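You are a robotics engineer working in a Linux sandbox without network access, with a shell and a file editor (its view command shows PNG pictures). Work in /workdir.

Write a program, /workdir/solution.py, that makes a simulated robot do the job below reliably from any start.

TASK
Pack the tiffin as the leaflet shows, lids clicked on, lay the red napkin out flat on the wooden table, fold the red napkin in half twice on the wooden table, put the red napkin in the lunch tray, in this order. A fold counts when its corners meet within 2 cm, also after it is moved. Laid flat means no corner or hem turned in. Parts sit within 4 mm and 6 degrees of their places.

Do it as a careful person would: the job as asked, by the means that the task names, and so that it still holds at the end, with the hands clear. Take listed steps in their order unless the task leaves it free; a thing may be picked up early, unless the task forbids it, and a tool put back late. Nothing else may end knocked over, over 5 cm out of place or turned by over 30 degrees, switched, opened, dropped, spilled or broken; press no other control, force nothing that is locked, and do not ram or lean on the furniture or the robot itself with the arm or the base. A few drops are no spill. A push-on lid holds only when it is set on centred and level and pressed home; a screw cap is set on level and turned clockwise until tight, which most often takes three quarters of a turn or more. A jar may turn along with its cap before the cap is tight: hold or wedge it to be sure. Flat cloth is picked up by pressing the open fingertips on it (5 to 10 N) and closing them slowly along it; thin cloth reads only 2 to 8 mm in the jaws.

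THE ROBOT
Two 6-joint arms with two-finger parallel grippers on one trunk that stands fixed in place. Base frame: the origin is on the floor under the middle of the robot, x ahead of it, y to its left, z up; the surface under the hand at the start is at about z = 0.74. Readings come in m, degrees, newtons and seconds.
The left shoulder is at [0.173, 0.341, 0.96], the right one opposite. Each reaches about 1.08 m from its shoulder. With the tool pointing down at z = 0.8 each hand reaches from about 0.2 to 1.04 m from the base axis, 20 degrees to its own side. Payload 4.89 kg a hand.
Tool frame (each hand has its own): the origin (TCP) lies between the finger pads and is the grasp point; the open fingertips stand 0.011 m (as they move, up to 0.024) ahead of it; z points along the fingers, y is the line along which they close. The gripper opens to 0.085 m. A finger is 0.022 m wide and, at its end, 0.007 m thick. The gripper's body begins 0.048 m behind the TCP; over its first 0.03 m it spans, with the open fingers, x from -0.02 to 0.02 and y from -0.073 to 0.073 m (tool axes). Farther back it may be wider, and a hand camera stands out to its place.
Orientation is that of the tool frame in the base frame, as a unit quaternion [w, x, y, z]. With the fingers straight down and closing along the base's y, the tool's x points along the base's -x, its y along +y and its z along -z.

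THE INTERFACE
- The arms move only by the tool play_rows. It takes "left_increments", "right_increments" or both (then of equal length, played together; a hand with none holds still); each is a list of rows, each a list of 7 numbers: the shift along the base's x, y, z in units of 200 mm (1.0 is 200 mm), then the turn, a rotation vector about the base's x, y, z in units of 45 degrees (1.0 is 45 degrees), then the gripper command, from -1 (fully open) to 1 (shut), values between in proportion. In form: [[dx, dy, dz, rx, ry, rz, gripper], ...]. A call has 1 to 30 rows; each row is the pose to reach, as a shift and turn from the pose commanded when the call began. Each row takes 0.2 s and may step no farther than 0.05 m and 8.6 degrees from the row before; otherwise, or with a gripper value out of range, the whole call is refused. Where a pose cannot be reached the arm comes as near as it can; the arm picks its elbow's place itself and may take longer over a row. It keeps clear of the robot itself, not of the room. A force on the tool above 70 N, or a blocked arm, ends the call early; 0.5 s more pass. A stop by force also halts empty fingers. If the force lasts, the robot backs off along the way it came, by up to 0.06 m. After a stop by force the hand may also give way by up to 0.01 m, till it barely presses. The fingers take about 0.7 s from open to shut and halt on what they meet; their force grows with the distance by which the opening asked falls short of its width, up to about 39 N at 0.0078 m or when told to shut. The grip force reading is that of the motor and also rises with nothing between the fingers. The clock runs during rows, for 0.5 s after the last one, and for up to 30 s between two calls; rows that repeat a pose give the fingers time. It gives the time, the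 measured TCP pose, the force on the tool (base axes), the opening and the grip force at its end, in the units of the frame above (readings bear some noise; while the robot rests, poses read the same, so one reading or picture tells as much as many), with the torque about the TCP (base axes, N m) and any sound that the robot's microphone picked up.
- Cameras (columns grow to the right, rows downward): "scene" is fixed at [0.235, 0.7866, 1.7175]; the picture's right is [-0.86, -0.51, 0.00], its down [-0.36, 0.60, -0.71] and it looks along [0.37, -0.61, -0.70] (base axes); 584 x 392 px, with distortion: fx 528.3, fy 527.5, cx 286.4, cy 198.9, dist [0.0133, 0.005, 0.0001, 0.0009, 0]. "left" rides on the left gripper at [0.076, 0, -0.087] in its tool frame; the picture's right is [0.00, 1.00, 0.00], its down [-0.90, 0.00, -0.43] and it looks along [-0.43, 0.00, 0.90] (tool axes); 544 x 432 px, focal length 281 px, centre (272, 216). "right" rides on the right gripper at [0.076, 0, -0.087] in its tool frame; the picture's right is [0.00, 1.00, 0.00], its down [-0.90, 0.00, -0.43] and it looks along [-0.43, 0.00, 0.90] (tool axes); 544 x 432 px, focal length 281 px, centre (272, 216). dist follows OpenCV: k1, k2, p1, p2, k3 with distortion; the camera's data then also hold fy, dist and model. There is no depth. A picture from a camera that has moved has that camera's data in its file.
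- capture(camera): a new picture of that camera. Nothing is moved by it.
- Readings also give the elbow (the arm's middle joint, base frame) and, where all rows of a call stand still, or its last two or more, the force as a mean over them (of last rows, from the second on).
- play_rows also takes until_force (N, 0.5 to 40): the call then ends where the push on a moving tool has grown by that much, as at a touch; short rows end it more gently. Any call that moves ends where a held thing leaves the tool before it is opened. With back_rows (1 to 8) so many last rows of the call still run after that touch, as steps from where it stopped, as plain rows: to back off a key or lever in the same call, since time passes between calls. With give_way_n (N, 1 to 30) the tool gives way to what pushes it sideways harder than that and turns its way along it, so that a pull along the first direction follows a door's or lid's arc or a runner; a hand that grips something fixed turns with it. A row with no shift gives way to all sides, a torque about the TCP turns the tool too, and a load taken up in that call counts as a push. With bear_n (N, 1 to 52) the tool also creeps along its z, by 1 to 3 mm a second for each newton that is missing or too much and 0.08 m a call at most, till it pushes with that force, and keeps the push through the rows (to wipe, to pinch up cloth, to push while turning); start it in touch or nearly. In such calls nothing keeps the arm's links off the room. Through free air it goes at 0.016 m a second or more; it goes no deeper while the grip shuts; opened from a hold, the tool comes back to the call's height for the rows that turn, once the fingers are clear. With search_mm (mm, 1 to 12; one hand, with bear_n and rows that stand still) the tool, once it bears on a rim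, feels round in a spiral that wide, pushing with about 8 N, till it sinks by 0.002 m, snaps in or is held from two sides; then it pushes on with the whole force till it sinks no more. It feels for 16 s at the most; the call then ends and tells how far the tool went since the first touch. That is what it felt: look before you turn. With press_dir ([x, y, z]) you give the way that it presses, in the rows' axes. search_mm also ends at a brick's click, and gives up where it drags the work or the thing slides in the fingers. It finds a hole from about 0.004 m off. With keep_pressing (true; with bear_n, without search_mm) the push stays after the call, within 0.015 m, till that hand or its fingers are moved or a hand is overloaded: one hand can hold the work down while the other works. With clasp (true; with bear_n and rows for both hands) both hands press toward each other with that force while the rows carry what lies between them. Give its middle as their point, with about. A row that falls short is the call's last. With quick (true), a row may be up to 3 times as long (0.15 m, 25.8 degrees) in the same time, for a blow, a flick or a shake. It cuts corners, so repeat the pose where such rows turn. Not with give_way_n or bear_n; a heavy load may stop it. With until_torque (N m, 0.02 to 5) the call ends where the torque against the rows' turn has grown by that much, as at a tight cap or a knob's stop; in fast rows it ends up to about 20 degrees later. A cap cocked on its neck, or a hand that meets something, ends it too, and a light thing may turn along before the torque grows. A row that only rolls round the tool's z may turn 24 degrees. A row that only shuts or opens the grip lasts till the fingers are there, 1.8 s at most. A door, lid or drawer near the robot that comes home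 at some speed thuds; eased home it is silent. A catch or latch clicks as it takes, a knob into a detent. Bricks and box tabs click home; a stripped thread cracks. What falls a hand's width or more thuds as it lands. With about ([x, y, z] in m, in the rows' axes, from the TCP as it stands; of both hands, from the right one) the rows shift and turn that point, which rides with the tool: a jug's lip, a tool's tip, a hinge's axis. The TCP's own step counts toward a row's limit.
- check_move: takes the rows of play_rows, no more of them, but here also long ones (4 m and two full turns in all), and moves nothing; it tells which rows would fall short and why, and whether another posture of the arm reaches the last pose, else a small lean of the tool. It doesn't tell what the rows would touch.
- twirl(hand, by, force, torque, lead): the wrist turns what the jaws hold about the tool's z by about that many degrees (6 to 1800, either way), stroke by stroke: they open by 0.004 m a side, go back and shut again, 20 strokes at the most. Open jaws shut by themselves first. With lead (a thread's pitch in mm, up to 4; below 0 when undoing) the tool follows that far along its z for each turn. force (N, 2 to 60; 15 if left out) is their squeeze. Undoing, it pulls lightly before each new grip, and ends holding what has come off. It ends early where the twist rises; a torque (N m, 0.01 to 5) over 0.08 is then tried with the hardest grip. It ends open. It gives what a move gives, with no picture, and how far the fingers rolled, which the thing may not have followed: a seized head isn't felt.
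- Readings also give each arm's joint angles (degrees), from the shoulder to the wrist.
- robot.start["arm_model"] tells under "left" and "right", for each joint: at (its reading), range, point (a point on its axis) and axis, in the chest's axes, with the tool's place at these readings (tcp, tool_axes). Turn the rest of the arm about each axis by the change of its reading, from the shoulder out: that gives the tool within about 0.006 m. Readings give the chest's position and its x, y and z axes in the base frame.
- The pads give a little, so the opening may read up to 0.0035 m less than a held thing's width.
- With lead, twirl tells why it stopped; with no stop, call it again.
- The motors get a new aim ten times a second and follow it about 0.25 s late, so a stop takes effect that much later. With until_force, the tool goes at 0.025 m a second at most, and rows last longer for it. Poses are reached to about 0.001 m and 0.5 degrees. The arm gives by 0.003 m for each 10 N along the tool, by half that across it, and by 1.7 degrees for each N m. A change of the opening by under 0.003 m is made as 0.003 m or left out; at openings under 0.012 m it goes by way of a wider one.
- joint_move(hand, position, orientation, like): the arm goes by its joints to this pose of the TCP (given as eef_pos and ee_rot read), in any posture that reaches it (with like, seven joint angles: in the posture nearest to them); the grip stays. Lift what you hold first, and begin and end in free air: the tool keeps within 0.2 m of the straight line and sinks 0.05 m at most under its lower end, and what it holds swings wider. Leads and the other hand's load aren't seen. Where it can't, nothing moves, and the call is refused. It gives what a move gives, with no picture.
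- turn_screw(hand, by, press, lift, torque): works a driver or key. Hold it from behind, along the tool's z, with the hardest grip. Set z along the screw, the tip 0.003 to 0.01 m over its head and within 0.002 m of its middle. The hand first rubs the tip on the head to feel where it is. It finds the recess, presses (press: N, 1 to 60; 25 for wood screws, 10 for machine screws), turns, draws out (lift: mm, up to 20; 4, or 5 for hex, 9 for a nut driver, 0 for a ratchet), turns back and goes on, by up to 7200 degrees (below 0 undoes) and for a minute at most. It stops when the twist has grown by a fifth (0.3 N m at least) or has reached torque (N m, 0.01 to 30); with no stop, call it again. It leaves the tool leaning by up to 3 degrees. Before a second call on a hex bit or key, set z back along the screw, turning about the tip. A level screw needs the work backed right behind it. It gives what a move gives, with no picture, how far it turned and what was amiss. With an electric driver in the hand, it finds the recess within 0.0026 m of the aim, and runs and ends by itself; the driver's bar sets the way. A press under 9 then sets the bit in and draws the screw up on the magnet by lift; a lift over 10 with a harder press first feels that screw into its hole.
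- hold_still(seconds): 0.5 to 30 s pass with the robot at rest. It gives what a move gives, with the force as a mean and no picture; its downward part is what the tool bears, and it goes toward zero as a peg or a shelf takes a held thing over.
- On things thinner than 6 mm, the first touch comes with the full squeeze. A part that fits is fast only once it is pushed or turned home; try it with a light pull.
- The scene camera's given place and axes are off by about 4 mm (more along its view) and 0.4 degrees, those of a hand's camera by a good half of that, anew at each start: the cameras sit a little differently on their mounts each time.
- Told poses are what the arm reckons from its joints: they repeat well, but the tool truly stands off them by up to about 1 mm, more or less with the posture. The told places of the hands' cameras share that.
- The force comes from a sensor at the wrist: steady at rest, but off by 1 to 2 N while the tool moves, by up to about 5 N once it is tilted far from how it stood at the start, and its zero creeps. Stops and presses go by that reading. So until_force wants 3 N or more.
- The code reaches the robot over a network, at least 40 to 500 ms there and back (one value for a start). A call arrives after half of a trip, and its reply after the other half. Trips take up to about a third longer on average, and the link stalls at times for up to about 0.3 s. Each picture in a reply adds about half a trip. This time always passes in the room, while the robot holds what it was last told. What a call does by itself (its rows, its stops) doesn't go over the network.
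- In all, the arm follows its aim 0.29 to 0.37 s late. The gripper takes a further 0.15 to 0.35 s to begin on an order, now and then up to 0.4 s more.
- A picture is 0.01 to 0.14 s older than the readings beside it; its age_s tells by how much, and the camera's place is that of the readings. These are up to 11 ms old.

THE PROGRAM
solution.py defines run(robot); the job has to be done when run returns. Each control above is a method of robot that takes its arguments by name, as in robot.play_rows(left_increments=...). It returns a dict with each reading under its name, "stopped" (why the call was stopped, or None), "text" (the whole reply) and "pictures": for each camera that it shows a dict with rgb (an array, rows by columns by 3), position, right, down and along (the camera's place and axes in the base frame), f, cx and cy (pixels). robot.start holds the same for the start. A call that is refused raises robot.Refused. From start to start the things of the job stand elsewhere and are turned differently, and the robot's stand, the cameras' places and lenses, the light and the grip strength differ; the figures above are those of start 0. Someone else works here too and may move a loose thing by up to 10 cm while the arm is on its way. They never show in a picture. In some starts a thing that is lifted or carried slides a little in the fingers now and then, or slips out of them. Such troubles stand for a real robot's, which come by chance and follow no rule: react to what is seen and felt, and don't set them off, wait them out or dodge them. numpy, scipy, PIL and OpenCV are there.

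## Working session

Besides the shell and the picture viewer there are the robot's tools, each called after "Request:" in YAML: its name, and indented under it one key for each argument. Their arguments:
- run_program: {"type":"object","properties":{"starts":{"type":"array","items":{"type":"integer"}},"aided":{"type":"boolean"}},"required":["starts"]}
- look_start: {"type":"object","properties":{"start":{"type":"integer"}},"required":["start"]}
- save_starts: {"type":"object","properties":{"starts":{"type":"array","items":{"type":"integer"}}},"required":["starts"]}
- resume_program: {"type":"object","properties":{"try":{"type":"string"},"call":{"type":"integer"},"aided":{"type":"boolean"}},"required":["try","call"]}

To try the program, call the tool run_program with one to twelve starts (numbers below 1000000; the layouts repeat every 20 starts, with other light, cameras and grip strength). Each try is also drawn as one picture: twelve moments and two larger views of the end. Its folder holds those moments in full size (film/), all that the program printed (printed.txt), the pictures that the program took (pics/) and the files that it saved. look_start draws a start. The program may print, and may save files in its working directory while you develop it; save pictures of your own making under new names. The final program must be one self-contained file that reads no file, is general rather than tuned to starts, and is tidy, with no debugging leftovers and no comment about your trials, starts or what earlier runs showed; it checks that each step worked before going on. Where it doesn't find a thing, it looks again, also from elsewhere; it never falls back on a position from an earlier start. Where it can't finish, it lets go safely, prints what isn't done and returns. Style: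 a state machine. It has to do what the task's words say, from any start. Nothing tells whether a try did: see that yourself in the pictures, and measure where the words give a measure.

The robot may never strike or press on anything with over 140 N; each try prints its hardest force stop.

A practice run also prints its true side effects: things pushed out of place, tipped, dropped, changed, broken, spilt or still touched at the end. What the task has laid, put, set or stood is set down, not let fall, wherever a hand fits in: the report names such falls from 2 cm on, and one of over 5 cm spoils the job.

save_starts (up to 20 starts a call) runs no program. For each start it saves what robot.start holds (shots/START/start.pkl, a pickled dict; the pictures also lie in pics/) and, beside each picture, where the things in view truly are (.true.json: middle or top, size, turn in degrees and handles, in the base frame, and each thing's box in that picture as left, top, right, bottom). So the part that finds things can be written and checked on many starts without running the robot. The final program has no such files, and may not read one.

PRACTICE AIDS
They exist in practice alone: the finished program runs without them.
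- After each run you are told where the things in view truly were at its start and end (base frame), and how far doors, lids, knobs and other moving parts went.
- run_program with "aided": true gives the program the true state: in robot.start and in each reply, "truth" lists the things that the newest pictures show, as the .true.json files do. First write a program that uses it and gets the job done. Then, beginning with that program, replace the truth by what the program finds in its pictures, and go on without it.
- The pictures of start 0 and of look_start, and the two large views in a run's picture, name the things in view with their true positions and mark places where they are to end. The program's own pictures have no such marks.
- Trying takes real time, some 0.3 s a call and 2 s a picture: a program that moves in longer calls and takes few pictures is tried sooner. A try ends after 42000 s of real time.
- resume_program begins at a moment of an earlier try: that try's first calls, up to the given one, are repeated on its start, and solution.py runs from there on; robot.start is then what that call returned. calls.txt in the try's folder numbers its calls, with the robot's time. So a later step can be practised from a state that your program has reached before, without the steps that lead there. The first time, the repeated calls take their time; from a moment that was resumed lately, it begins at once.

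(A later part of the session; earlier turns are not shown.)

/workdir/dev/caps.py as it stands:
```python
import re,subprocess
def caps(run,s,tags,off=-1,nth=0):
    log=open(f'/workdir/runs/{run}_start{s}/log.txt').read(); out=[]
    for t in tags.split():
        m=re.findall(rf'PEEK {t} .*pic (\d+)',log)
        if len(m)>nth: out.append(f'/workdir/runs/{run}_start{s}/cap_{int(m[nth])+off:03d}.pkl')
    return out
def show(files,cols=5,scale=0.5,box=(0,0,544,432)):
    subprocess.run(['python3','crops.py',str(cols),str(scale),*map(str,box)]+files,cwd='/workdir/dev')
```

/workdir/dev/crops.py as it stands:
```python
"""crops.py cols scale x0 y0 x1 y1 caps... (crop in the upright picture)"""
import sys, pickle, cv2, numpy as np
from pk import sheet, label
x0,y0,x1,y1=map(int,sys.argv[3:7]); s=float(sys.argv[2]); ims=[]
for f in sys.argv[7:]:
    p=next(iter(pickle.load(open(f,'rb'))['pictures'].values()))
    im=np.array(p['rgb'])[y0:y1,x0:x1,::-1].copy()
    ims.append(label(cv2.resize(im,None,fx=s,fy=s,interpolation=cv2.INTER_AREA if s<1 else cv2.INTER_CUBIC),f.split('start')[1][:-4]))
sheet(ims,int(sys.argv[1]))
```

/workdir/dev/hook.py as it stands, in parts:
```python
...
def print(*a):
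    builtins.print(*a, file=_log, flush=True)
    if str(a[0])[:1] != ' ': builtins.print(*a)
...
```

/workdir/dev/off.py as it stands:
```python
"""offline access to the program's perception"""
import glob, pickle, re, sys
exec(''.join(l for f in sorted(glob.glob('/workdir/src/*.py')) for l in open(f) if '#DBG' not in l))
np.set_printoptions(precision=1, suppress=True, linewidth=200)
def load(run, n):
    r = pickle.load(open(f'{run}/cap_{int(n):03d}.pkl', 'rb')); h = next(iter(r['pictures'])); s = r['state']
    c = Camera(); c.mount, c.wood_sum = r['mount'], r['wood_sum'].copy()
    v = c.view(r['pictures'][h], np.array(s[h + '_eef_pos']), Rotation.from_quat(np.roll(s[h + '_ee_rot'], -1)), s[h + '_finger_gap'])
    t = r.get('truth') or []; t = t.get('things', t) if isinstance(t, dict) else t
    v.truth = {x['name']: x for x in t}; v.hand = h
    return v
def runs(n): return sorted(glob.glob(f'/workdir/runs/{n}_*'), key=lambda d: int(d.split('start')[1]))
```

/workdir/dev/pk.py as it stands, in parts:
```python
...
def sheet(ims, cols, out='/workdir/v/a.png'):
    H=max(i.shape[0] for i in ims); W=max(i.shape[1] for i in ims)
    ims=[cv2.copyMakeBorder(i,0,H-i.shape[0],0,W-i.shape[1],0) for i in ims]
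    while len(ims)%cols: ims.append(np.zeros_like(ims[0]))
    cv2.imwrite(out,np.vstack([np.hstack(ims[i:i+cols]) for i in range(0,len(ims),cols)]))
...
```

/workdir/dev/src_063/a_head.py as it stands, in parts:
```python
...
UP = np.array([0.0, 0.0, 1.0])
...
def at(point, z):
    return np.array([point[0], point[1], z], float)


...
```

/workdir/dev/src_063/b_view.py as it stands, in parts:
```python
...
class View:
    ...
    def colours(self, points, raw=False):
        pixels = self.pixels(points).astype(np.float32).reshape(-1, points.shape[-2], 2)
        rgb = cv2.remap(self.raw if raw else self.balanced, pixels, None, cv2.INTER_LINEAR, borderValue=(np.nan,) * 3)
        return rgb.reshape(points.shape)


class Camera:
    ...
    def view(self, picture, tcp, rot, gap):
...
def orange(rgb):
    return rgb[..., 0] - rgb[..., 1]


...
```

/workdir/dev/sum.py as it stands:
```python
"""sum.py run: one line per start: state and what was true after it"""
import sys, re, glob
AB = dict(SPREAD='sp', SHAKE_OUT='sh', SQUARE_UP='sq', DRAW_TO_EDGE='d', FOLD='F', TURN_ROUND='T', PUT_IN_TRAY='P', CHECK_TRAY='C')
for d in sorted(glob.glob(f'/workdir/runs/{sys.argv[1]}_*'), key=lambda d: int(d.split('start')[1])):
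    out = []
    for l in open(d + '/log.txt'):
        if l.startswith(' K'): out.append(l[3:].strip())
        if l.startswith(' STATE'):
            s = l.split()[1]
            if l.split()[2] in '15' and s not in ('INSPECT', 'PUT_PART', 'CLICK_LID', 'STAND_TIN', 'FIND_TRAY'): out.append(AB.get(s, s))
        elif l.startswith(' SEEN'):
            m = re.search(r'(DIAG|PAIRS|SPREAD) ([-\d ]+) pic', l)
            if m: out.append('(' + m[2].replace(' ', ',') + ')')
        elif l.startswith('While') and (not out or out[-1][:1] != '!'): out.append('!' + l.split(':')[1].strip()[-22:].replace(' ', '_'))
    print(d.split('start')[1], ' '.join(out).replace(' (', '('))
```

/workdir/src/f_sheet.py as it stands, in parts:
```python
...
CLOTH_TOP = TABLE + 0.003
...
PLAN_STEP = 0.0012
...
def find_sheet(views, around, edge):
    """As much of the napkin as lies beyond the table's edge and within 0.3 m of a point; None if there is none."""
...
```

Request:
run_program:
  starts: [10,30,50,70,90,3,4,5,7,9,11,12]
  aided: true

```text
start 10: the program ran to its end; ended at 457 s after 250 calls; force stops 0; side effects: none; picture: runs/068_start10/film.png
truly, at the start (base frame, m): bottom tiffin tin middle [0.607, 0.177, 0.768], turned 86.0 degrees; mini mayo tub middle [0.529, 0.447, 0.76], turned 50.0 degrees; cooling ring middle [0.679, 0.405, 0.758], turned -89.0 degrees; cutlet tin middle [0.813, 0.274, 0.773], turned -89.0 degrees; white tub lid middle [0.575, 0.286, 0.755], turned -89.0 degrees; tiffin lid middle [0.812, 0.404, 0.765], turned -89.0 degrees; red napkin middle [0.734, 0.007, 0.754], its own corners [[0.901, 0.091, 0.741], [0.894, -0.089, 0.744], [0.569, -0.078, 0.741], [0.573, 0.087, 0.742]], 40% lying open; wooden table top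 [0.892, 0.005, 0.74], turned -90.0 degrees; lunch tray top [0.691, -0.323, 0.744], turned -90.0 degrees; tiffin board middle [0.705, 0.337, 0.744], turned -89.0 degrees; lunch tray middle [0.691, -0.323, 0.749], turned -90.0 degrees
truly, at the end (base frame, m): bottom tiffin tin middle [0.679, 0.274, 0.771], turned 87.0 degrees; cutlet tin middle [0.813, 0.274, 0.773], turned -89.0 degrees; white tub lid middle [0.575, 0.286, 0.755], turned -89.0 degrees; red napkin middle [0.569, -0.013, 0.743], its own corners [[0.49, -0.092, 0.748], [0.484, -0.09, 0.736], [0.483, -0.049, 0.743], [0.491, -0.085, 0.739]], 24% lying open; wooden table top [0.892, 0.005, 0.74], turned -90.0 degrees; lunch tray top [0.691, -0.323, 0.744], turned -90.0 degrees; lunch tray middle [0.691, -0.323, 0.749], turned -90.0 degrees; tiffin leaflet middle [1.081, 0.125, 0.873], turned -90.0 degrees; tiffin board middle [0.705, 0.337, 0.744], turned -89.0 degrees
While drawing the napkin to the edge: the napkin is no longer where it was
STOPPED SPREAD

start 30: the program ran to its end; ended at 456 s after 308 calls; force stops 0; side effects: none; picture: runs/068_start30/film.png
truly, at the start (base frame, m): bottom tiffin tin middle [0.607, 0.177, 0.768], turned 86.0 degrees; mini mayo tub middle [0.529, 0.448, 0.76], turned 50.0 degrees; cooling ring middle [0.679, 0.405, 0.758], turned -89.0 degrees; cutlet tin middle [0.813, 0.274, 0.773], turned -89.0 degrees; white tub lid middle [0.575, 0.286, 0.755], turned -89.0 degrees; tiffin lid middle [0.812, 0.404, 0.765], turned -89.0 degrees; red napkin middle [0.734, 0.007, 0.754], its own corners [[0.901, 0.091, 0.741], [0.894, -0.088, 0.744], [0.569, -0.078, 0.741], [0.573, 0.087, 0.742]], 40% lying open; wooden table top [0.892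, 0.005, 0.74], turned -90.0 degrees; lunch tray top [0.691, -0.323, 0.744], turned -90.0 degrees; lunch tray middle [0.691, -0.323, 0.749], turned -90.0 degrees; tiffin board middle [0.705, 0.337, 0.744], turned -89.0 degrees
truly, at the end (base frame, m): bottom tiffin tin middle [0.676, 0.272, 0.771], turned 85.0 degrees; mini mayo tub middle [0.529, 0.448, 0.76], turned 50.0 degrees; cooling ring middle [0.679, 0.405, 0.758], turned -89.0 degrees; cutlet tin middle [0.813, 0.274, 0.773], turned -89.0 degrees; white tub lid middle [0.575, 0.286, 0.755], turned -89.0 degrees; tiffin lid middle [0.812, 0.404, 0.765], turned -89.0 degrees; red napkin middle [0.686, -0.327, 0.746], its own corners [[0.608, -0.416, 0.748], [0.596, -0.413, 0.745], [0.6, -0.41, 0.746], [0.602, -0.408, 0.749]], 26% lying open; wooden table top [0.892, 0.005, 0.74], turned -90.0 degrees; lunch tray top [0.691, -0.323, 0.744], turned -90.0 degrees; lunch tray middle [0.691, -0.323, 0.749], turned -90.0 degrees; tiffin board middle [0.705, 0.337, 0.744], turned -89.0 degrees

start 50: the program ran to its end; ended at 463 s after 291 calls; force stops 0; side effects: none; picture: runs/068_start50/film.png
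truly, at the start (base frame, m): bottom tiffin tin middle [0.607, 0.177, 0.768], turned 86.0 degrees; mini mayo tub middle [0.529, 0.447, 0.76], turned 50.0 degrees; cooling ring middle [0.679, 0.405, 0.758], turned -89.0 degrees; cutlet tin middle [0.813, 0.274, 0.773], turned -89.0 degrees; white tub lid middle [0.575, 0.286, 0.755], turned -89.0 degrees; tiffin lid middle [0.812, 0.404, 0.765], turned -89.0 degrees; red napkin middle [0.734, 0.007, 0.754], its own corners [[0.901, 0.091, 0.741], [0.894, -0.089, 0.744], [0.569, -0.078, 0.741], [0.573, 0.087, 0.742]], 40% lying open; lunch tray top [0.691, -0.323, 0.744], turned -90.0 degrees; lunch tray middle [0.691, -0.323, 0.749], turned -90.0 degrees; tiffin board middle [0.705, 0.337, 0.744], turned -89.0 degrees
truly, at the end (base frame, m): bottom tiffin tin middle [0.681, 0.275, 0.771], turned 87.0 degrees; mini mayo tub middle [0.529, 0.447, 0.76], turned 50.0 degrees; cooling ring middle [0.679, 0.405, 0.758], turned -89.0 degrees; cutlet tin middle [0.813, 0.274, 0.773], turned -89.0 degrees; white tub lid middle [0.575, 0.286, 0.755], turned -89.0 degrees; tiffin lid middle [0.812, 0.404, 0.765], turned -89.0 degrees; red napkin middle [0.693, -0.316, 0.747], its own corners [[0.618, -0.416, 0.745], [0.608, -0.408, 0.745], [0.607, -0.395, 0.746], [0.609, -0.397, 0.748]], 27% lying open; wooden table top [0.892, 0.005, 0.74], turned -90.0 degrees; lunch tray top [0.691, -0.323, 0.744], turned -90.0 degrees; lunch tray middle [0.691, -0.323, 0.749], turned -90.0 degrees; tiffin board middle [0.705, 0.337, 0.744], turned -89.0 degrees
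While drawing the napkin to the edge: the napkin is no longer where it was

start 70: the program ran to its end; ended at 478 s after 304 calls; force stops 0; side effects: none; picture: runs/068_start70/film.png
truly, at the start (base frame, m): bottom tiffin tin middle [0.607, 0.177, 0.768], turned 86.0 degrees; mini mayo tub middle [0.529, 0.447, 0.76], turned 50.0 degrees; cooling ring middle [0.679, 0.405, 0.758], turned -89.0 degrees; cutlet tin middle [0.813, 0.274, 0.773], turned -89.0 degrees; white tub lid middle [0.575, 0.286, 0.755], turned -89.0 degrees; tiffin lid middle [0.812, 0.404, 0.765], turned -89.0 degrees; red napkin middle [0.734, 0.007, 0.754], its own corners [[0.901, 0.091, 0.741], [0.894, -0.089, 0.744], [0.569, -0.078, 0.741], [0.573, 0.087, 0.742]], 40% lying open; wooden table top [0.892, 0.005, 0.74], turned -90.0 degrees; lunch tray top [0.691, -0.323, 0.744], turned -90.0 degrees; lunch tray middle [0.691, -0.323, 0.749], turned -90.0 degrees; tiffin board middle [0.705, 0.337, 0.744], turned -89.0 degrees
truly, at the end (base frame, m): bottom tiffin tin middle [0.679, 0.275, 0.771], turned 87.0 degrees; mini mayo tub middle [0.529, 0.447, 0.76], turned 50.0 degrees; cooling ring middle [0.679, 0.405, 0.758], turned -89.0 degrees; cutlet tin middle [0.813, 0.274, 0.773], turned -89.0 degrees; white tub lid middle [0.575, 0.286, 0.755], turned -89.0 degrees; tiffin lid middle [0.812, 0.404, 0.765], turned -89.0 degrees; red napkin middle [0.686, -0.32, 0.747], its own corners [[0.617, -0.415, 0.748], [0.598, -0.409, 0.745], [0.6, -0.405, 0.746], [0.606, -0.405, 0.75]], 26% lying open; wooden table top [0.892, 0.005, 0.74], turned -90.0 degrees; lunch tray top [0.691, -0.323, 0.744], turned -90.0 degrees; lunch tray middle [0.691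, -0.323, 0.749], turned -90.0 degrees; tiffin board middle [0.705, 0.337, 0.744], turned -89.0 degrees
While drawing the napkin to the edge: the napkin is no longer where it was

start 90: the program ran to its end; ended at 285 s after 169 calls; force stops 0; side effects: none; picture: runs/068_start90/film.png
truly, at the start (base frame, m): bottom tiffin tin middle [0.607, 0.177, 0.768], turned 86.0 degrees; mini mayo tub middle [0.529, 0.448, 0.76], turned 50.0 degrees; cooling ring middle [0.679, 0.405, 0.758], turned -89.0 degrees; cutlet tin middle [0.813, 0.274, 0.773], turned -89.0 degrees; white tub lid middle [0.575, 0.286, 0.755], turned -89.0 degrees; tiffin lid middle [0.812, 0.404, 0.765], turned -89.0 degrees; red napkin middle [0.734, 0.007, 0.754], its own corners [[0.901, 0.091, 0.741], [0.894, -0.088, 0.744], [0.569, -0.078, 0.741], [0.573, 0.087, 0.742]], 40% lying open; wooden table top [0.892, 0.005, 0.74], turned -90.0 degrees; lunch tray top [0.691, -0.323, 0.744], turned -90.0 degrees; tiffin board middle [0.705, 0.337, 0.744], turned -89.0 degrees; lunch tray middle [0.691, -0.323, 0.749], turned -90.0 degrees; tiffin leaflet middle [1.081, 0.125, 0.873], turned -90.0 degrees
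truly, at the end (base frame, m): bottom tiffin tin middle [0.677, 0.275, 0.771], turned 86.0 degrees; cooling ring middle [0.679, 0.405, 0.758], turned -89.0 degrees; cutlet tin middle [0.813, 0.274, 0.773], turned -89.0 degrees; white tub lid middle [0.575, 0.286, 0.755], turned -89.0 degrees; tiffin lid middle [0.812, 0.404, 0.765], turned -89.0 degrees; red napkin middle [0.704, -0.014, 0.743], its own corners [[0.556, 0.108, 0.741], [0.897, 0.003, 0.741], [0.896, 0.003, 0.742], [0.556, 0.103, 0.742]], 46% lying open; wooden table top [0.892, 0.005, 0.74], turned -90.0 degrees; lunch tray top [0.691, -0.323, 0.744], turned -90.0 degrees; lunch tray middle [0.691, -0.323, 0.749], turned -90.0 degrees; tiffin leaflet middle [1.081, 0.125, 0.873], turned -90.0 degrees; tiffin board middle [0.705, 0.337, 0.744], turned -89.0 degrees
STOPPED SPREAD

start 3: the program ran to its end; ended at 252 s after 154 calls; force stops 0; side effects: none; picture: runs/068_start3/film.png
truly, at the start (base frame, m): bottom tiffin tin middle [0.576, 0.169, 0.771], turned -90.0 degrees; mini mayo tub middle [0.46, 0.103, 0.76], turned 32.0 degrees; cooling ring middle [0.581, 0.301, 0.758], turned -90.0 degrees; cutlet tin middle [0.714, 0.169, 0.773], turned -90.0 degrees; white tub lid middle [0.443, 0.223, 0.755], turned 40.0 degrees; tiffin lid middle [0.714, 0.299, 0.765], turned -90.0 degrees; red napkin middle [0.634, -0.093, 0.754], its own corners [[0.801, -0.009, 0.741], [0.794, -0.189, 0.744], [0.469, -0.178, 0.741], [0.473, -0.013, 0.742]], 40% lying open; wooden table top [0.792, -0.095, 0.74], turned -90.0 degrees; lunch tray top [0.591, -0.423, 0.744], turned -90.0 degrees; tiffin board middle [0.606, 0.233, 0.744], turned -90.0 degrees; lunch tray middle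 [0.591, -0.423, 0.749], turned -90.0 degrees; tiffin leaflet middle [0.981, 0.025, 0.873], turned -90.0 degrees
truly, at the end (base frame, m): bottom tiffin tin middle [0.576, 0.169, 0.771], turned -90.0 degrees; mini mayo tub middle [0.46, 0.103, 0.76], turned 32.0 degrees; cooling ring middle [0.581, 0.301, 0.758], turned -90.0 degrees; cutlet tin middle [0.714, 0.169, 0.773], turned -90.0 degrees; white tub lid middle [0.443, 0.223, 0.755], turned 40.0 degrees; tiffin lid middle [0.714, 0.299, 0.765], turned -90.0 degrees; red napkin middle [0.615, -0.097, 0.743], its own corners [[0.512, 0.03, 0.741], [0.797, -0.044, 0.741], [0.795, -0.046, 0.742], [0.51, 0.028, 0.742]], 46% lying open; wooden table top [0.792, -0.095, 0.74], turned -90.0 degrees; lunch tray top [0.591, -0.423, 0.744], turned -90.0 degrees; lunch tray middle [0.591, -0.423, 0.749], turned -90.0 degrees; tiffin leaflet middle [0.981, 0.025, 0.873], turned -90.0 degrees; tiffin board middle [0.606, 0.233, 0.744], turned -90.0 degrees
STOPPED SPREAD

start 4: the program ran to its end; ended at 432 s after 272 calls; force stops 0; side effects: none; picture: runs/068_start4/film.png
truly, at the start (base frame, m): bottom tiffin tin middle [0.724, 0.168, 0.771], turned -91.0 degrees; mini mayo tub middle [0.609, 0.326, 0.762], turned 130.0 degrees; cooling ring middle [0.732, 0.3, 0.758], turned -91.0 degrees; cutlet tin middle [0.862, 0.166, 0.773], turned -91.0 degrees; white tub lid middle [0.597, 0.097, 0.751], turned -172.0 degrees; tiffin lid middle [0.864, 0.296, 0.765], turned -91.0 degrees; red napkin middle [0.784, -0.093, 0.754], its own corners [[0.951, -0.009, 0.741], [0.944, -0.189, 0.744], [0.619, -0.178, 0.741], [0.623, -0.013, 0.742]], 40% lying open; wooden table top [0.942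, -0.095, 0.74], turned -90.0 degrees; lunch tray top [0.741, -0.423, 0.744], turned -90.0 degrees; tiffin board middle [0.755, 0.232, 0.744], turned -91.0 degrees
truly, at the end (base frame, m): bottom tiffin tin middle [0.724, 0.168, 0.771], turned -91.0 degrees; mini mayo tub middle [0.609, 0.326, 0.762], turned 130.0 degrees; cooling ring middle [0.732, 0.3, 0.758], turned -91.0 degrees; cutlet tin middle [0.862, 0.166, 0.773], turned -91.0 degrees; white tub lid middle [0.597, 0.097, 0.751], turned -172.0 degrees; tiffin lid middle [0.864, 0.296, 0.765], turned -91.0 degrees; red napkin middle [0.741, -0.424, 0.747], its own corners [[0.662, -0.515, 0.746], [0.654, -0.512, 0.745], [0.65, -0.501, 0.746], [0.66, -0.512, 0.746]], 26% lying open; wooden table top [0.942, -0.095, 0.74], turned -90.0 degrees; lunch tray top [0.741, -0.423, 0.744], turned -90.0 degrees; lunch tray middle [0.741, -0.423, 0.749], turned -90.0 degrees; tiffin board middle [0.755, 0.232, 0.744], turned -91.0 degrees

start 5: the program ran to its end; ended at 480 s after 295 calls; force stops 0; side effects: none; picture: runs/068_start5/film.png
truly, at the start (base frame, m): bottom tiffin tin middle [0.726, 0.277, 0.771], turned -90.0 degrees; mini mayo tub middle [0.581, 0.424, 0.759], turned 161.0 degrees; cooling ring middle [0.731, 0.409, 0.758], turned -90.0 degrees; cutlet tin middle [0.864, 0.277, 0.773], turned -90.0 degrees; white tub lid middle [0.592, 0.307, 0.755], turned -14.0 degrees; tiffin lid middle [0.864, 0.407, 0.765], turned -90.0 degrees; red napkin middle [0.784, 0.007, 0.754], its own corners [[0.951, 0.091, 0.741], [0.944, -0.089, 0.744], [0.619, -0.078, 0.741], [0.623, 0.087, 0.742]], 40% lying open; wooden table top [0.942, 0.005, 0.74], turned -90.0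 degrees; lunch tray top [0.741, -0.323, 0.744], turned -90.0 degrees; lunch tray middle [0.741, -0.323, 0.749], turned -90.0 degrees; tiffin board middle [0.756, 0.341, 0.744], turned -90.0 degrees
truly, at the end (base frame, m): bottom tiffin tin middle [0.726, 0.277, 0.771], turned -90.0 degrees; mini mayo tub middle [0.581, 0.424, 0.759], turned 161.0 degrees; cooling ring middle [0.731, 0.409, 0.758], turned -90.0 degrees; cutlet tin middle [0.864, 0.277, 0.773], turned -90.0 degrees; white tub lid middle [0.592, 0.307, 0.755], turned -14.0 degrees; tiffin lid middle [0.864, 0.407, 0.765], turned -90.0 degrees; red napkin middle [0.741, -0.324, 0.746], its own corners [[0.662, -0.412, 0.749], [0.654, -0.413, 0.745], [0.656, -0.41, 0.746], [0.656, -0.408, 0.749]], 26% lying open; wooden table top [0.942, 0.005, 0.74], turned -90.0 degrees; lunch tray top [0.741, -0.323, 0.744], turned -90.0 degrees; lunch tray middle [0.741, -0.323, 0.749], turned -90.0 degrees; tiffin board middle [0.756, 0.341, 0.744], turned -90.0 degrees

start 7: the program ran to its end; ended at 387 s after 264 calls; force stops 0; side effects: none; picture: runs/068_start7/film.png
truly, at the start (base frame, m): bottom tiffin tin middle [0.623, 0.177, 0.771], turned -90.0 degrees; mini mayo tub middle [0.519, 0.22, 0.762], turned -166.0 degrees; cooling ring middle [0.628, 0.309, 0.758], turned -90.0 degrees; cutlet tin middle [0.761, 0.177, 0.773], turned -90.0 degrees; white tub lid middle [0.524, 0.099, 0.751], turned 71.0 degrees; tiffin lid middle [0.761, 0.307, 0.765], turned -90.0 degrees; red napkin middle [0.684, -0.093, 0.754], its own corners [[0.851, -0.009, 0.741], [0.844, -0.188, 0.744], [0.519, -0.178, 0.741], [0.523, -0.013, 0.742]], 40% lying open; wooden table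 top [0.843, -0.095, 0.74], turned -90.0 degrees; lunch tray top [0.619, -0.427, 0.744], turned -92.0 degrees; tiffin board middle [0.653, 0.241, 0.744], turned -90.0 degrees; lunch tray middle [0.619, -0.427, 0.749], turned -92.0 degrees
truly, at the end (base frame, m): bottom tiffin tin middle [0.623, 0.177, 0.771], turned -90.0 degrees; mini mayo tub middle [0.519, 0.22, 0.762], turned -166.0 degrees; cooling ring middle [0.628, 0.309, 0.758], turned -90.0 degrees; cutlet tin middle [0.761, 0.177, 0.773], turned -90.0 degrees; white tub lid middle [0.524, 0.099, 0.751], turned 71.0 degrees; tiffin lid middle [0.761, 0.307, 0.765], turned -90.0 degrees; red napkin middle [0.622, -0.424, 0.747], its own corners [[0.535, -0.499, 0.746], [0.532, -0.501, 0.745], [0.536, -0.439, 0.747], [0.538, -0.439, 0.748]], 23% lying open; wooden table top [0.843, -0.095, 0.74], turned -90.0 degrees; lunch tray top [0.619, -0.427, 0.744], turned -92.0 degrees; lunch tray middle [0.619, -0.427, 0.749], turned -92.0 degrees; tiffin board middle [0.653, 0.241, 0.744], turned -90.0 degrees

start 9: the program ran to its end; ended at 409 s after 284 calls; force stops 0; side effects: none; picture: runs/068_start9/film.png
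truly, at the start (base frame, m): bottom tiffin tin middle [0.526, 0.319, 0.771], turned -90.0 degrees; mini mayo tub middle [0.425, 0.401, 0.762], turned -75.0 degrees; cooling ring middle [0.531, 0.451, 0.758], turned -90.0 degrees; cutlet tin middle [0.664, 0.319, 0.773], turned -90.0 degrees; white tub lid middle [0.389, 0.257, 0.751], turned -57.0 degrees; tiffin lid middle [0.664, 0.449, 0.765], turned -90.0 degrees; red napkin middle [0.584, 0.057, 0.754], its own corners [[0.751, 0.141, 0.741], [0.744, -0.039, 0.744], [0.419, -0.028, 0.741], [0.423, 0.137, 0.742]], 40% lying open; wooden table top [0.742, 0.055, 0.74], turned -90.0 degrees; lunch tray top [0.541, -0.273, 0.744], turned -90.0 degrees; tiffin board middle [0.556, 0.383, 0.744], turned -90.0 degrees; lunch tray middle [0.541, -0.273, 0.749], turned -90.0 degrees; tiffin leaflet middle [0.931, 0.175, 0.873], turned -90.0 degrees
truly, at the end (base frame, m): bottom tiffin tin middle [0.526, 0.319, 0.771], turned -90.0 degrees; mini mayo tub middle [0.425, 0.401, 0.762], turned -75.0 degrees; cooling ring middle [0.531, 0.451, 0.758], turned -90.0 degrees; cutlet tin middle [0.664, 0.319, 0.773], turned -90.0 degrees; white tub lid middle [0.389, 0.257, 0.751], turned -57.0 degrees; tiffin lid middle [0.664, 0.449, 0.765], turned -90.0 degrees; red napkin middle [0.543, -0.271, 0.747], its own corners [[0.47, -0.362, 0.747], [0.454, -0.359, 0.745], [0.452, -0.348, 0.746], [0.462, -0.357, 0.749]], 26% lying open; wooden table top [0.742, 0.055, 0.74], turned -90.0 degrees; lunch tray top [0.541, -0.273, 0.744], turned -90.0 degrees; lunch tray middle [0.541, -0.273, 0.749], turned -90.0 degrees; tiffin board middle [0.556, 0.383, 0.744], turned -90.0 degrees
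While drawing the napkin to the edge: the napkin is no longer where it was

start 11: the program ran to its end; ended at 456 s after 290 calls; force stops 0; side effects: none; picture: runs/068_start11/film.png
truly, at the start (base frame, m): bottom tiffin tin middle [0.577, 0.217, 0.771], turned -87.0 degrees; mini mayo tub middle [0.472, 0.372, 0.762], turned -89.0 degrees; cooling ring middle [0.575, 0.349, 0.758], turned -87.0 degrees; cutlet tin middle [0.715, 0.224, 0.773], turned -87.0 degrees; white tub lid middle [0.438, 0.252, 0.754], turned 176.0 degrees; tiffin lid middle [0.708, 0.354, 0.765], turned -87.0 degrees; red napkin middle [0.634, -0.043, 0.754], its own corners [[0.801, 0.041, 0.741], [0.794, -0.138, 0.744], [0.469, -0.128, 0.741], [0.473, 0.037, 0.742]], 40% lying open; wooden table top [0.793, -0.045, 0.74], turned -90.0 degrees; lunch tray top [0.591, -0.373, 0.744], turned -90.0 degrees; tiffin board middle [0.604, 0.282, 0.744], turned -87.0 degrees; lunch tray middle [0.591, -0.373, 0.749], turned -90.0 degrees; tiffin leaflet middle [0.981, 0.075, 0.873], turned -90.0 degrees
truly, at the end (base frame, m): bottom tiffin tin middle [0.577, 0.217, 0.771], turned -87.0 degrees; mini mayo tub middle [0.472, 0.372, 0.762], turned -89.0 degrees; cooling ring middle [0.575, 0.349, 0.758], turned -87.0 degrees; cutlet tin middle [0.715, 0.224, 0.773], turned -87.0 degrees; white tub lid middle [0.438, 0.252, 0.754], turned 176.0 degrees; tiffin lid middle [0.708, 0.354, 0.765], turned -87.0 degrees; red napkin middle [0.588, -0.374, 0.746], its own corners [[0.509, -0.462, 0.748], [0.499, -0.459, 0.745], [0.499, -0.456, 0.746], [0.504, -0.455, 0.748]], 26% lying open; wooden table top [0.793, -0.045, 0.74], turned -90.0 degrees; lunch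 tray top [0.591, -0.373, 0.744], turned -90.0 degrees; lunch tray middle [0.591, -0.373, 0.749], turned -90.0 degrees; tiffin board middle [0.604, 0.282, 0.744], turned -87.0 degrees

start 12: the program ran to its end; ended at 535 s after 289 calls; force stops 0; side effects: none; picture: runs/068_start12/film.png
truly, at the start (base frame, m): bottom tiffin tin middle [0.626, 0.319, 0.771], turned -90.0 degrees; mini mayo tub middle [0.482, 0.408, 0.76], turned -43.0 degrees; cooling ring middle [0.631, 0.451, 0.758], turned -90.0 degrees; cutlet tin middle [0.764, 0.319, 0.773], turned -90.0 degrees; white tub lid middle [0.526, 0.333, 0.755], turned -90.0 degrees; tiffin lid middle [0.764, 0.449, 0.765], turned -90.0 degrees; red napkin middle [0.684, 0.057, 0.754], its own corners [[0.851, 0.141, 0.741], [0.844, -0.039, 0.744], [0.519, -0.028, 0.741], [0.523, 0.137, 0.742]], 40% lying open; wooden table top [0.842, 0.055, 0.74], turned -90.0 degrees; lunch tray top [0.641, -0.273, 0.744], turned -90.0 degrees; lunch tray middle [0.641, -0.273, 0.749], turned -90.0 degrees; tiffin board middle [0.656, 0.383, 0.744], turned -90.0 degrees
truly, at the end (base frame, m): bottom tiffin tin middle [0.626, 0.319, 0.771], turned -90.0 degrees; mini mayo tub middle [0.482, 0.408, 0.76], turned -43.0 degrees; cooling ring middle [0.631, 0.451, 0.758], turned -90.0 degrees; cutlet tin middle [0.764, 0.319, 0.773], turned -90.0 degrees; white tub lid middle [0.526, 0.333, 0.755], turned -90.0 degrees; tiffin lid middle [0.764, 0.449, 0.765], turned -90.0 degrees; red napkin middle [0.639, -0.272, 0.747], its own corners [[0.562, -0.362, 0.748], [0.552, -0.358, 0.745], [0.551, -0.354, 0.745], [0.558, -0.359, 0.747]], 25% lying open; wooden table top [0.842, 0.055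, 0.74], turned -90.0 degrees; lunch tray top [0.641, -0.273, 0.744], turned -90.0 degrees; lunch tray middle [0.641, -0.273, 0.749], turned -90.0 degrees; tiffin board middle [0.656, 0.383, 0.744], turned -90.0 degrees
```

```bash
cd /workdir; python3 dev/sum.py 068 | sed "s/'//g"; cat > dev/fo.py <<'E'
"""fo.py run [n]: u of bottom / top corners through the folds"""
import sys, re, glob
for d in sorted(glob.glob(f'/workdir/runs/{sys.argv[1]}_*'), key=lambda d: int(d.split('start')[1])):
    log = open(d + '/log.txt').read()
    print(d.split('start')[1], re.search(r' K (.*)', log)[1].replace("'", '') if ' K ' in log else '')
    for k, part in enumerate(log.split(' STATE FOLD')[1:]):
        part = part.split(' STATE')[0]; out = []
        for m in re.finditer(r'PEEK (\S+) (\S+,\S+) (\S+) (\S+) (\S+) top (\d+)', part):
            c = [list(map(int, m[i].split(','))) for i in range(2, 6)]
            b, t = ((0, 1), (3, 2)) if k == 0 else ((1, 2), (0, 3))
            if m[1] == 'under': out.append('oh ' + ' '.join(f'{c[i][0]},{c[i][2]}' for i in t) + ' |')
            elif m[1] in ('land', 'off'): out.append(f'{m[1]} {c[b[0]][0]}/{c[b[1]][0]} T ' + ' '.join(f'{c[i][0]},{c[i][2]}' for i in t) + (f' top {m[6]}' if m[1] == 'off' else ''))
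            else: out.append(f'{c[b[0]][0]}/{c[b[1]][0]}')
        print('   ', ' '.join(out))
E
python3 dev/fo.py 068
```

```text
3 {h85: 0.085, low: 0.007}(6) sp(3) sh(13) sq(-1) d(-1) F(1,3) T(3,3) sp
4 {low: 0.007}(6) sp(7) sh(11) sq(-2) d(-1) F(7,12) T(6,11) d(6,11) F(16) T(16) d(17) P C(18)
5 {h85: 0.085, oh: 0.022}(6) sp(11) sh(11) sq(-3) d(-2) F(1,4) T(1,4) d(1,4) d(1,4) d(1,4) F(7) T(7) d(8) P C(9)
7 {h85: 0.11}(7) sp(8) sh(14) sq(1) d(3) F(62,61) T(61,62) d(62,62) F(62) T(63) d(63) P C(62)
9 {d: 0.005}(6) sp(2) sh(6) sq(-6) d(-6) F(4,12) T(4,12) d(4,11) F(20) T(19) d !no_longer_where_it_was(19) d(20) P C(23)
10 {h85: 0.11}(6) sp(3) sh(14) sq(-3) d(0) F(38,47) T(36,44) d(40,45) F(47) T(45) d !no_longer_where_it_was(45) d(44) sp
11 {h85: 0.085, d: 0.005}(7) sp(5) sh(16) sq(4) d(5) F(4,4) T(7,3) d(6,4) d(6,4) d(7,4) F(11) T(10) d(10) P C(12)
12 {oh: 0.022}(6) sp(5) sh(13) sq(1) d(2) F(3,4) T(3,3) d(3,4) d(2,5) d(3,4) F(11) T(10) d(12) P C(14)
30 {h85: 0.085}(7) sp(9) sh(11) sq(1) d(1) F(7,7) T(8,6) d(8,4) d(8,6) d(7,5) F(11) T(11) d(11) P C(13)
50 {low: 0.007}(6) sp(6) sh(12) sq(5) d(4) F(15,16) T(16,16) d(14,15) F(17) T(16) d !no_longer_where_it_was(16) d(20) P C(24)
70 {d: 0.005}(6) sp(8) sh(7) d(6) d(5) d(5) F(14,3) T(16,4) d(15,4) F(19) T(20) d !no_longer_where_it_was(20) d(20) P C(20)
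90 {oh: 0.022}(7) sp(8) sh(14) sq(2) d(2) F(4,3) T(5,1) sp
3 {h85: 0.085, low: 0.007}
    oh -18,-6 -15,-3 | 336/341 336/341 336/340 337/340 337/340 land 339/339 T 319,27 320,25 off 341/339 T 340,2 336,2 top 10
4 {low: 0.007}
    oh -16,8 -16,-3 | 337/340 337/340 337/340 337/340 337/340 land 340/340 T 314,27 314,22 off 344/340 T 344,1 329,1 top 15
    oh -14,-7 -9,-3 | 340/344 340/344 340/344 341/344 341/344 land 348/351 T 316,31 316,29 off 348/351 T 341,3 342,2 top 20
5 {h85: 0.085, oh: 0.022}
    oh -16,-8 -19,-5 | 335/337 335/337 335/337 335/337 335/337 land 335/338 T 310,36 311,37 off 335/338 T 335,1 335,2 top 10
    oh -14,-9 -15,-8 | 336/333 336/333 336/333 336/333 336/334 land 337/334 T 305,34 305,38 off 338/335 T 332,5 337,5 top 14
7 {h85: 0.11}
    oh -16,-6 -18,-5 | 337/338 337/338 337/338 337/338 337/338 land 339/340 T 319,32 320,33 off 341/339 T 341,24 345,42 top 42
    oh -15,-4 -11,6 | 340/337 340/337 340/337 340/337 340/337 land 340/337 T 320,32 331,19 off 340/338 T 340,2 340,3 top 19
9 {d: 0.005}
    oh -14,-7 -15,-3 | 333/341 333/341 333/341 334/341 334/341 land 336/341 T 314,38 316,30 off 337/341 T 335,1 329,2 top 15
    oh -11,-6 -13,-7 | 338/338 338/338 338/338 338/339 338/339 land 345/345 T 311,33 313,38 off 346/346 T 331,4 340,5 top 21
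10 {h85: 0.11}
    oh -15,-5 -15,-5 | 339/340 339/340 339/340 339/340 339/340 land 343/340 T 319,33 317,32 off 342/340 T 348,29 349,27 top 30
    oh -12,-5 11,28 | 335/334 335/335 335/335 335/335 335/336 land 339/336 T 311,32 322,14 off 339/337 T 329,20 330,2 top 24
11 {h85: 0.085, d: 0.005}
    oh -18,6 -15,-3 | 337/338 337/338 337/338 337/338 337/338 land 338/338 T 313,36 312,36 off 338/339 T 334,2 335,1 top 12
    oh -13,-6 -13,-6 | 337/339 337/339 337/339 337/339 337/339 land 340/341 T 312,34 314,37 off 340/341 T 334,4 340,5 top 24
12 {oh: 0.022}
    oh -15,-10 -20,-7 | 334/336 334/336 334/336 334/336 334/336 land 334/337 T 313,37 312,37 off 334/337 T 335,1 333,2 top 10
    oh -12,-12 -14,-7 | 336/335 336/335 336/335 336/335 336/335 land 339/338 T 311,36 312,37 off 340/339 T 331,3 334,3 top 15
30 {h85: 0.085}
    oh -14,-3 -16,-4 | 341/341 341/341 341/341 341/341 341/341 land 341/341 T 317,30 319,29 off 341/341 T 334,1 335,1 top 13
    oh -11,-3 -13,-4 | 341/339 341/339 341/339 341/339 341/339 land 342/340 T 316,26 318,31 off 342/340 T 334,4 341,5 top 16
50 {low: 0.007}
    oh -15,8 -14,-3 | 341/343 341/343 341/343 341/343 341/343 land 342/344 T 316,23 317,19 off 342/344 T 327,3 328,1 top 16
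    oh -13,-8 -12,-6 | 337/337 337/337 337/337 337/337 337/337 land 339/340 T 317,32 316,32 off 340/341 T 336,2 340,3 top 27
70 {d: 0.005}
    oh -15,-2 -18,-5 | 339/337 339/337 339/338 340/338 340/338 land 341/338 T 308,35 313,38 off 341/338 T 328,1 336,2 top 15
    oh -12,-4 -16,-6 | 339/336 339/337 339/337 339/337 339/337 land 339/337 T 304,31 308,37 off 340/337 T 323,3 332,6 top 21
90 {oh: 0.022}
    oh -15,-9 -18,-9 | 334/335 334/335 334/335 334/335 334/335 land 336/335 T 313,35 311,38 off 336/335 T 333,2 332,2 top 9
```

```bash
cd /workdir/dev; python3 -c "
from caps import *
show(sum([caps('068',s,'land off',o) for s in (7,10,5) for o in (-1,0)],[]),4,0.6)"; sed -n '/PEEK w0.85/,/PEEK off/p' ../runs/068_start7/log.txt | head -16 | cut -c1-170
```

```text
 PEEK w0.85 337,168,1 338,-185,1 273,-185,129 272,162,129 top 129 open 0.47 DIAG 5 gaps 0.0015 0.0015 pic 37 call 122
      t=179.1 l p=[0.7708, 0.0409, 0.7775] e=[ 0.4 -0.5 -0.7] F=[-0.2, -0.2, 2.2] g=0.0015/22.6    
      t=179.1 r p=[0.7708, -0.2684, 0.7779] e=[ 0.4  0.3 -0.3] F=[-0.2, 0.5, 0.3] g=0.0015/22.4    
  pic 38 left
  pic 39 right
 PEEK land 339,167,1 340,-184,1 320,-185,33 319,161,32 top 33 open 0.47 PAIRS 37 38 gaps 0.0015 0.0015 pic 39 call 125
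      t=181.2 l p=[0.778, 0.0412, 0.7805] e=[-0.3 -0.2 -0.1] F=[0.3, 0.0, 1.5] g=0.0297/0.0    
      t=181.2 r p=[0.7786, -0.2686, 0.7802] e=[ 0.3  0.1 -0.4] F=[-0.5, 0.4, 0.0] g=0.0297/0.0    
      t=182.9 l p=[0.8023, 0.0408, 0.7818] e=[ 0.  -0.6  0.2] F=[0.2, 0.5, 0.9] g=0.0297/0.0    
      t=182.9 r p=[0.802, -0.2687, 0.7812] e=[-0.3  0.  -0.4] F=[-0.3, 0.5, 0.1] g=0.0297/0.0    
  pic 40 left
  pic 41 right
 PEEK off 341,167,2 339,-185,1 345,-171,42 341,130,24 top 42 open 0.48 PAIRS 43 44 gaps 0.0297 0.0297 pic 41 call 129
 PEEK w0.85 273,89,127 340,91,1 337,30,8 285,33,115 top 128 open 0.23 PAIRS 59 61 gaps 0.0024 0.0021 pic 54 call 187
      t=269.4 l p=[0.7712, -0.0305, 0.7803] e=[-0.  -0.1  0.3] F=[-0.1, 0.7, 0.6] g=0.0024/22.5    
      t=269.4 r p=[0.7683, -0.1616, 0.7801] e=[0.1 0.5 0.4] F=[-1.0, 0.3, -0.3] g=0.0021/22.3    
```

View /workdir/v/a.png

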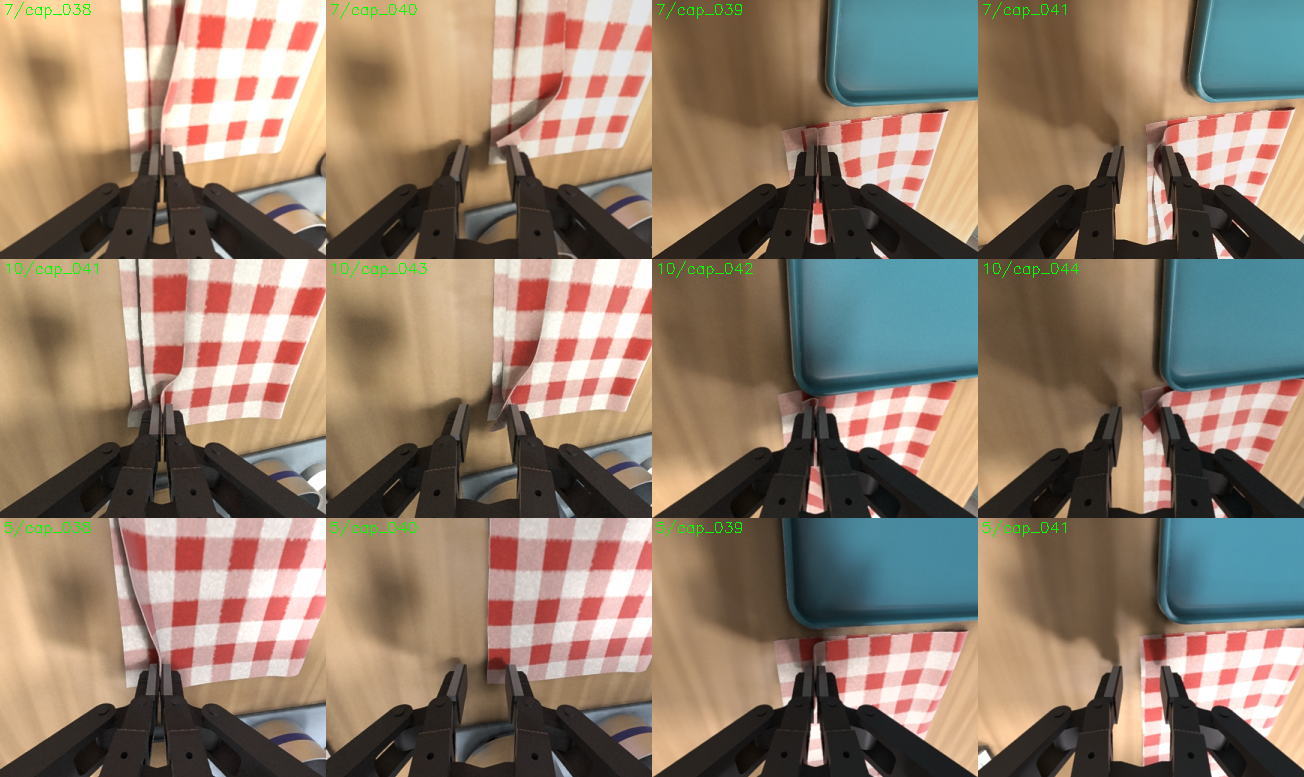

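```bash
cd /workdir; for d in runs/068_start{5,12,9,11,30,4} runs/065_start{1,2,6}; do echo "${d#*_} $(sed -n '/STATE PUT_IN/,$p' $d/log.txt | grep -E 'PEEK (under|shut)' | sed -e 's/ top.*gaps//' -e 's/ pic.*//' -e 's/PEEK //' | tr '\n' ' ')"; done; for s in 1 4 6 7 9 10; do sed -n '/STATE TURN_ROUND/,$p' runs/065_start$s/log.txt | grep -m1 SEEN | sed -e 's/ open.*//' -e 's/share.*dents//'; done
cat > dev/t8.py <<'E'
from off import *
def like(sheet, view, point, lift):
    slack, half = round(0.009 / PLAN_STEP), round(0.06 / PLAN_STEP)
    row, column = np.clip(np.round((point - sheet.grid[0, 0])[:2] / PLAN_STEP).astype(int), half + slack, len(sheet.grid) - half - slack)
    now = orange(view.colours(sheet.grid[row - half:row + half, column - half:column + half] + lift * UP, raw=True))
    half += slack
    before = orange(sheet.colours[row - half:row + half, column - half:column + half])
    return round(float(np.nan_to_num(cv2.matchTemplate(np.nan_to_num(before), np.nan_to_num(now), cv2.TM_CCOEFF_NORMED, mask=np.float32(np.isfinite(now)))).max()), 2)
for d in runs('065') + runs('068'):
    log = open(d + '/log.txt').read()
    m = re.search(r'pic (\d+) left\n  likeness (.*)\nWhile', log)
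    if not m: continue
    n = int(m[1]); lane, edge = map(float, re.search(r'lane (\S+) edge (\S+)', log).groups())
    s = find_sheet([load(d, n - 2), load(d, n - 1)], np.array([edge + 0.19, lane, CLOTH_TOP]), edge); v = load(d, n)
    print(d[14:], m[2], [like(s, v, at(v.tcp, CLOTH_TOP), l) for l in (0, 0.006, 0.012, 0.018)])
E
cd dev; python3 t8.py
```

```text
start5  under -15,-91,3 -20,-93,-3 -17,-90,-1 -20,-88,3 0.0605 0.06  shut -9,-88,25 -10,-90,24 -9,-88,24 -11,-86,27 0.0032 0.0032 
start12  under -12,-93,4 -19,-89,-4 -19,-86,-3 -15,-91,4 0.0605 0.0608  shut -7,-92,22 -11,-88,24 -11,-85,25 -8,-89,23 0.0032 0.0032 
start9  under -5,-90,4 -19,-89,-4 -20,-78,-2 -13,-86,6 0.0604 0.0607  shut -1,-89,21 -6,-87,26 -7,-76,27 -4,-83,25 0.0033 0.0036 
start11  under -10,-95,4 -16,-92,-3 -17,-90,-2 -16,-87,4 0.0605 0.0605  shut -4,-93,24 -5,-91,24 -6,-87,26 -6,-84,26 0.0037 0.0032 
start30  under -9,-92,3 -17,-91,-2 -15,-88,0 -16,-84,3 0.0604 0.0604  shut -6,-90,21 -9,-88,23 -8,-86,23 -9,-81,25 0.0029 0.0029 
start4  under -8,-95,3 -15,-94,-2 -19,-83,-1 -10,-93,3 0.0605 0.0609  shut -6,-93,22 -8,-91,22 -11,-80,26 -6,-91,21 0.0027 0.0031 
start1  under -14,-91,3 -15,-90,0 -14,-90,1 -19,-88,3 0.0604 0.06  shut -9,-88,26 -9,-88,22 -9,-88,23 -12,-85,28 0.0027 0.0032 
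start2  under -16,-91,3 -16,-92,-2 -15,-93,-1 -18,-89,2 0.0604 0.0608  shut -9,-89,26 -8,-89,22 -8,-91,23 -10,-86,26 0.0028 0.0032 
start6  under -16,-88,4 -13,-94,0 -13,-94,1 -18,-88,3 0.0601 0.0605  shut -11,-86,27 -7,-92,20 -8,-92,22 -11,-85,26 0.0031 0.0031 
 SEEN 372,85 374,-90 19,-89 21,87  [0. 4. 1. 2.] | TRUE 21,88,1 374,87,1 374,87,2 20,87,1 top 6
 SEEN 372,89 372,-85 17,-87 17,89  [2. 1. 2. 1.] | TRUE 17,91,1 372,95,1 376,85,1 22,91,1 top 14
 SEEN 372,85 372,-91 18,-89 20,87  [1. 4. 0. 1.] | TRUE 18,89,1 372,89,1 373,89,1 21,89,2 top 7
 SEEN 374,85 372,-89 18,-87 20,85  [3. 3. 2. 2.] | TRUE 20,90,1 373,92,1 377,83,1 24,91,1 top 13
 SEEN 373,88 371,-89 19,-87 21,88  [0. 3. 1. 1.] | TRUE 20,92,1 374,91,1 374,81,2 21,84,2 top 13
 SEEN 371,95 371,-89 18,-89 18,95  [3. 4. 1. 6.] | TRUE 26,98,2 373,99,1 375,74,4 20,71,3 top 7
065_start3 0.51 [0.  3.6] [0.51, 0.45, 0.34, 0.21]
065_start5 0.39 [0.  4.8] [0.4, 0.34, 0.3, 0.28]
065_start7 0.58 [-1.2  3.6] [0.59, 0.52, 0.44, 0.35]
065_start9 0.42 [0.  3.6] [0.42, 0.37, 0.28, 0.25]
065_start11 0.53 [0.  3.6] [0.53, 0.47, 0.36, 0.28]
068_start9 0.59 [0.  2.4] [0.59, 0.53, 0.4, 0.26]
068_start10 0.39 [-4.8  0. ] [0.39, 0.32, 0.21, 0.19]
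068_start50 0.6 [-1.2  3.6] [0.6, 0.56, 0.5, 0.42]
068_start70 0.53 [0.  3.6] [0.53, 0.47, 0.36, 0.27]
```

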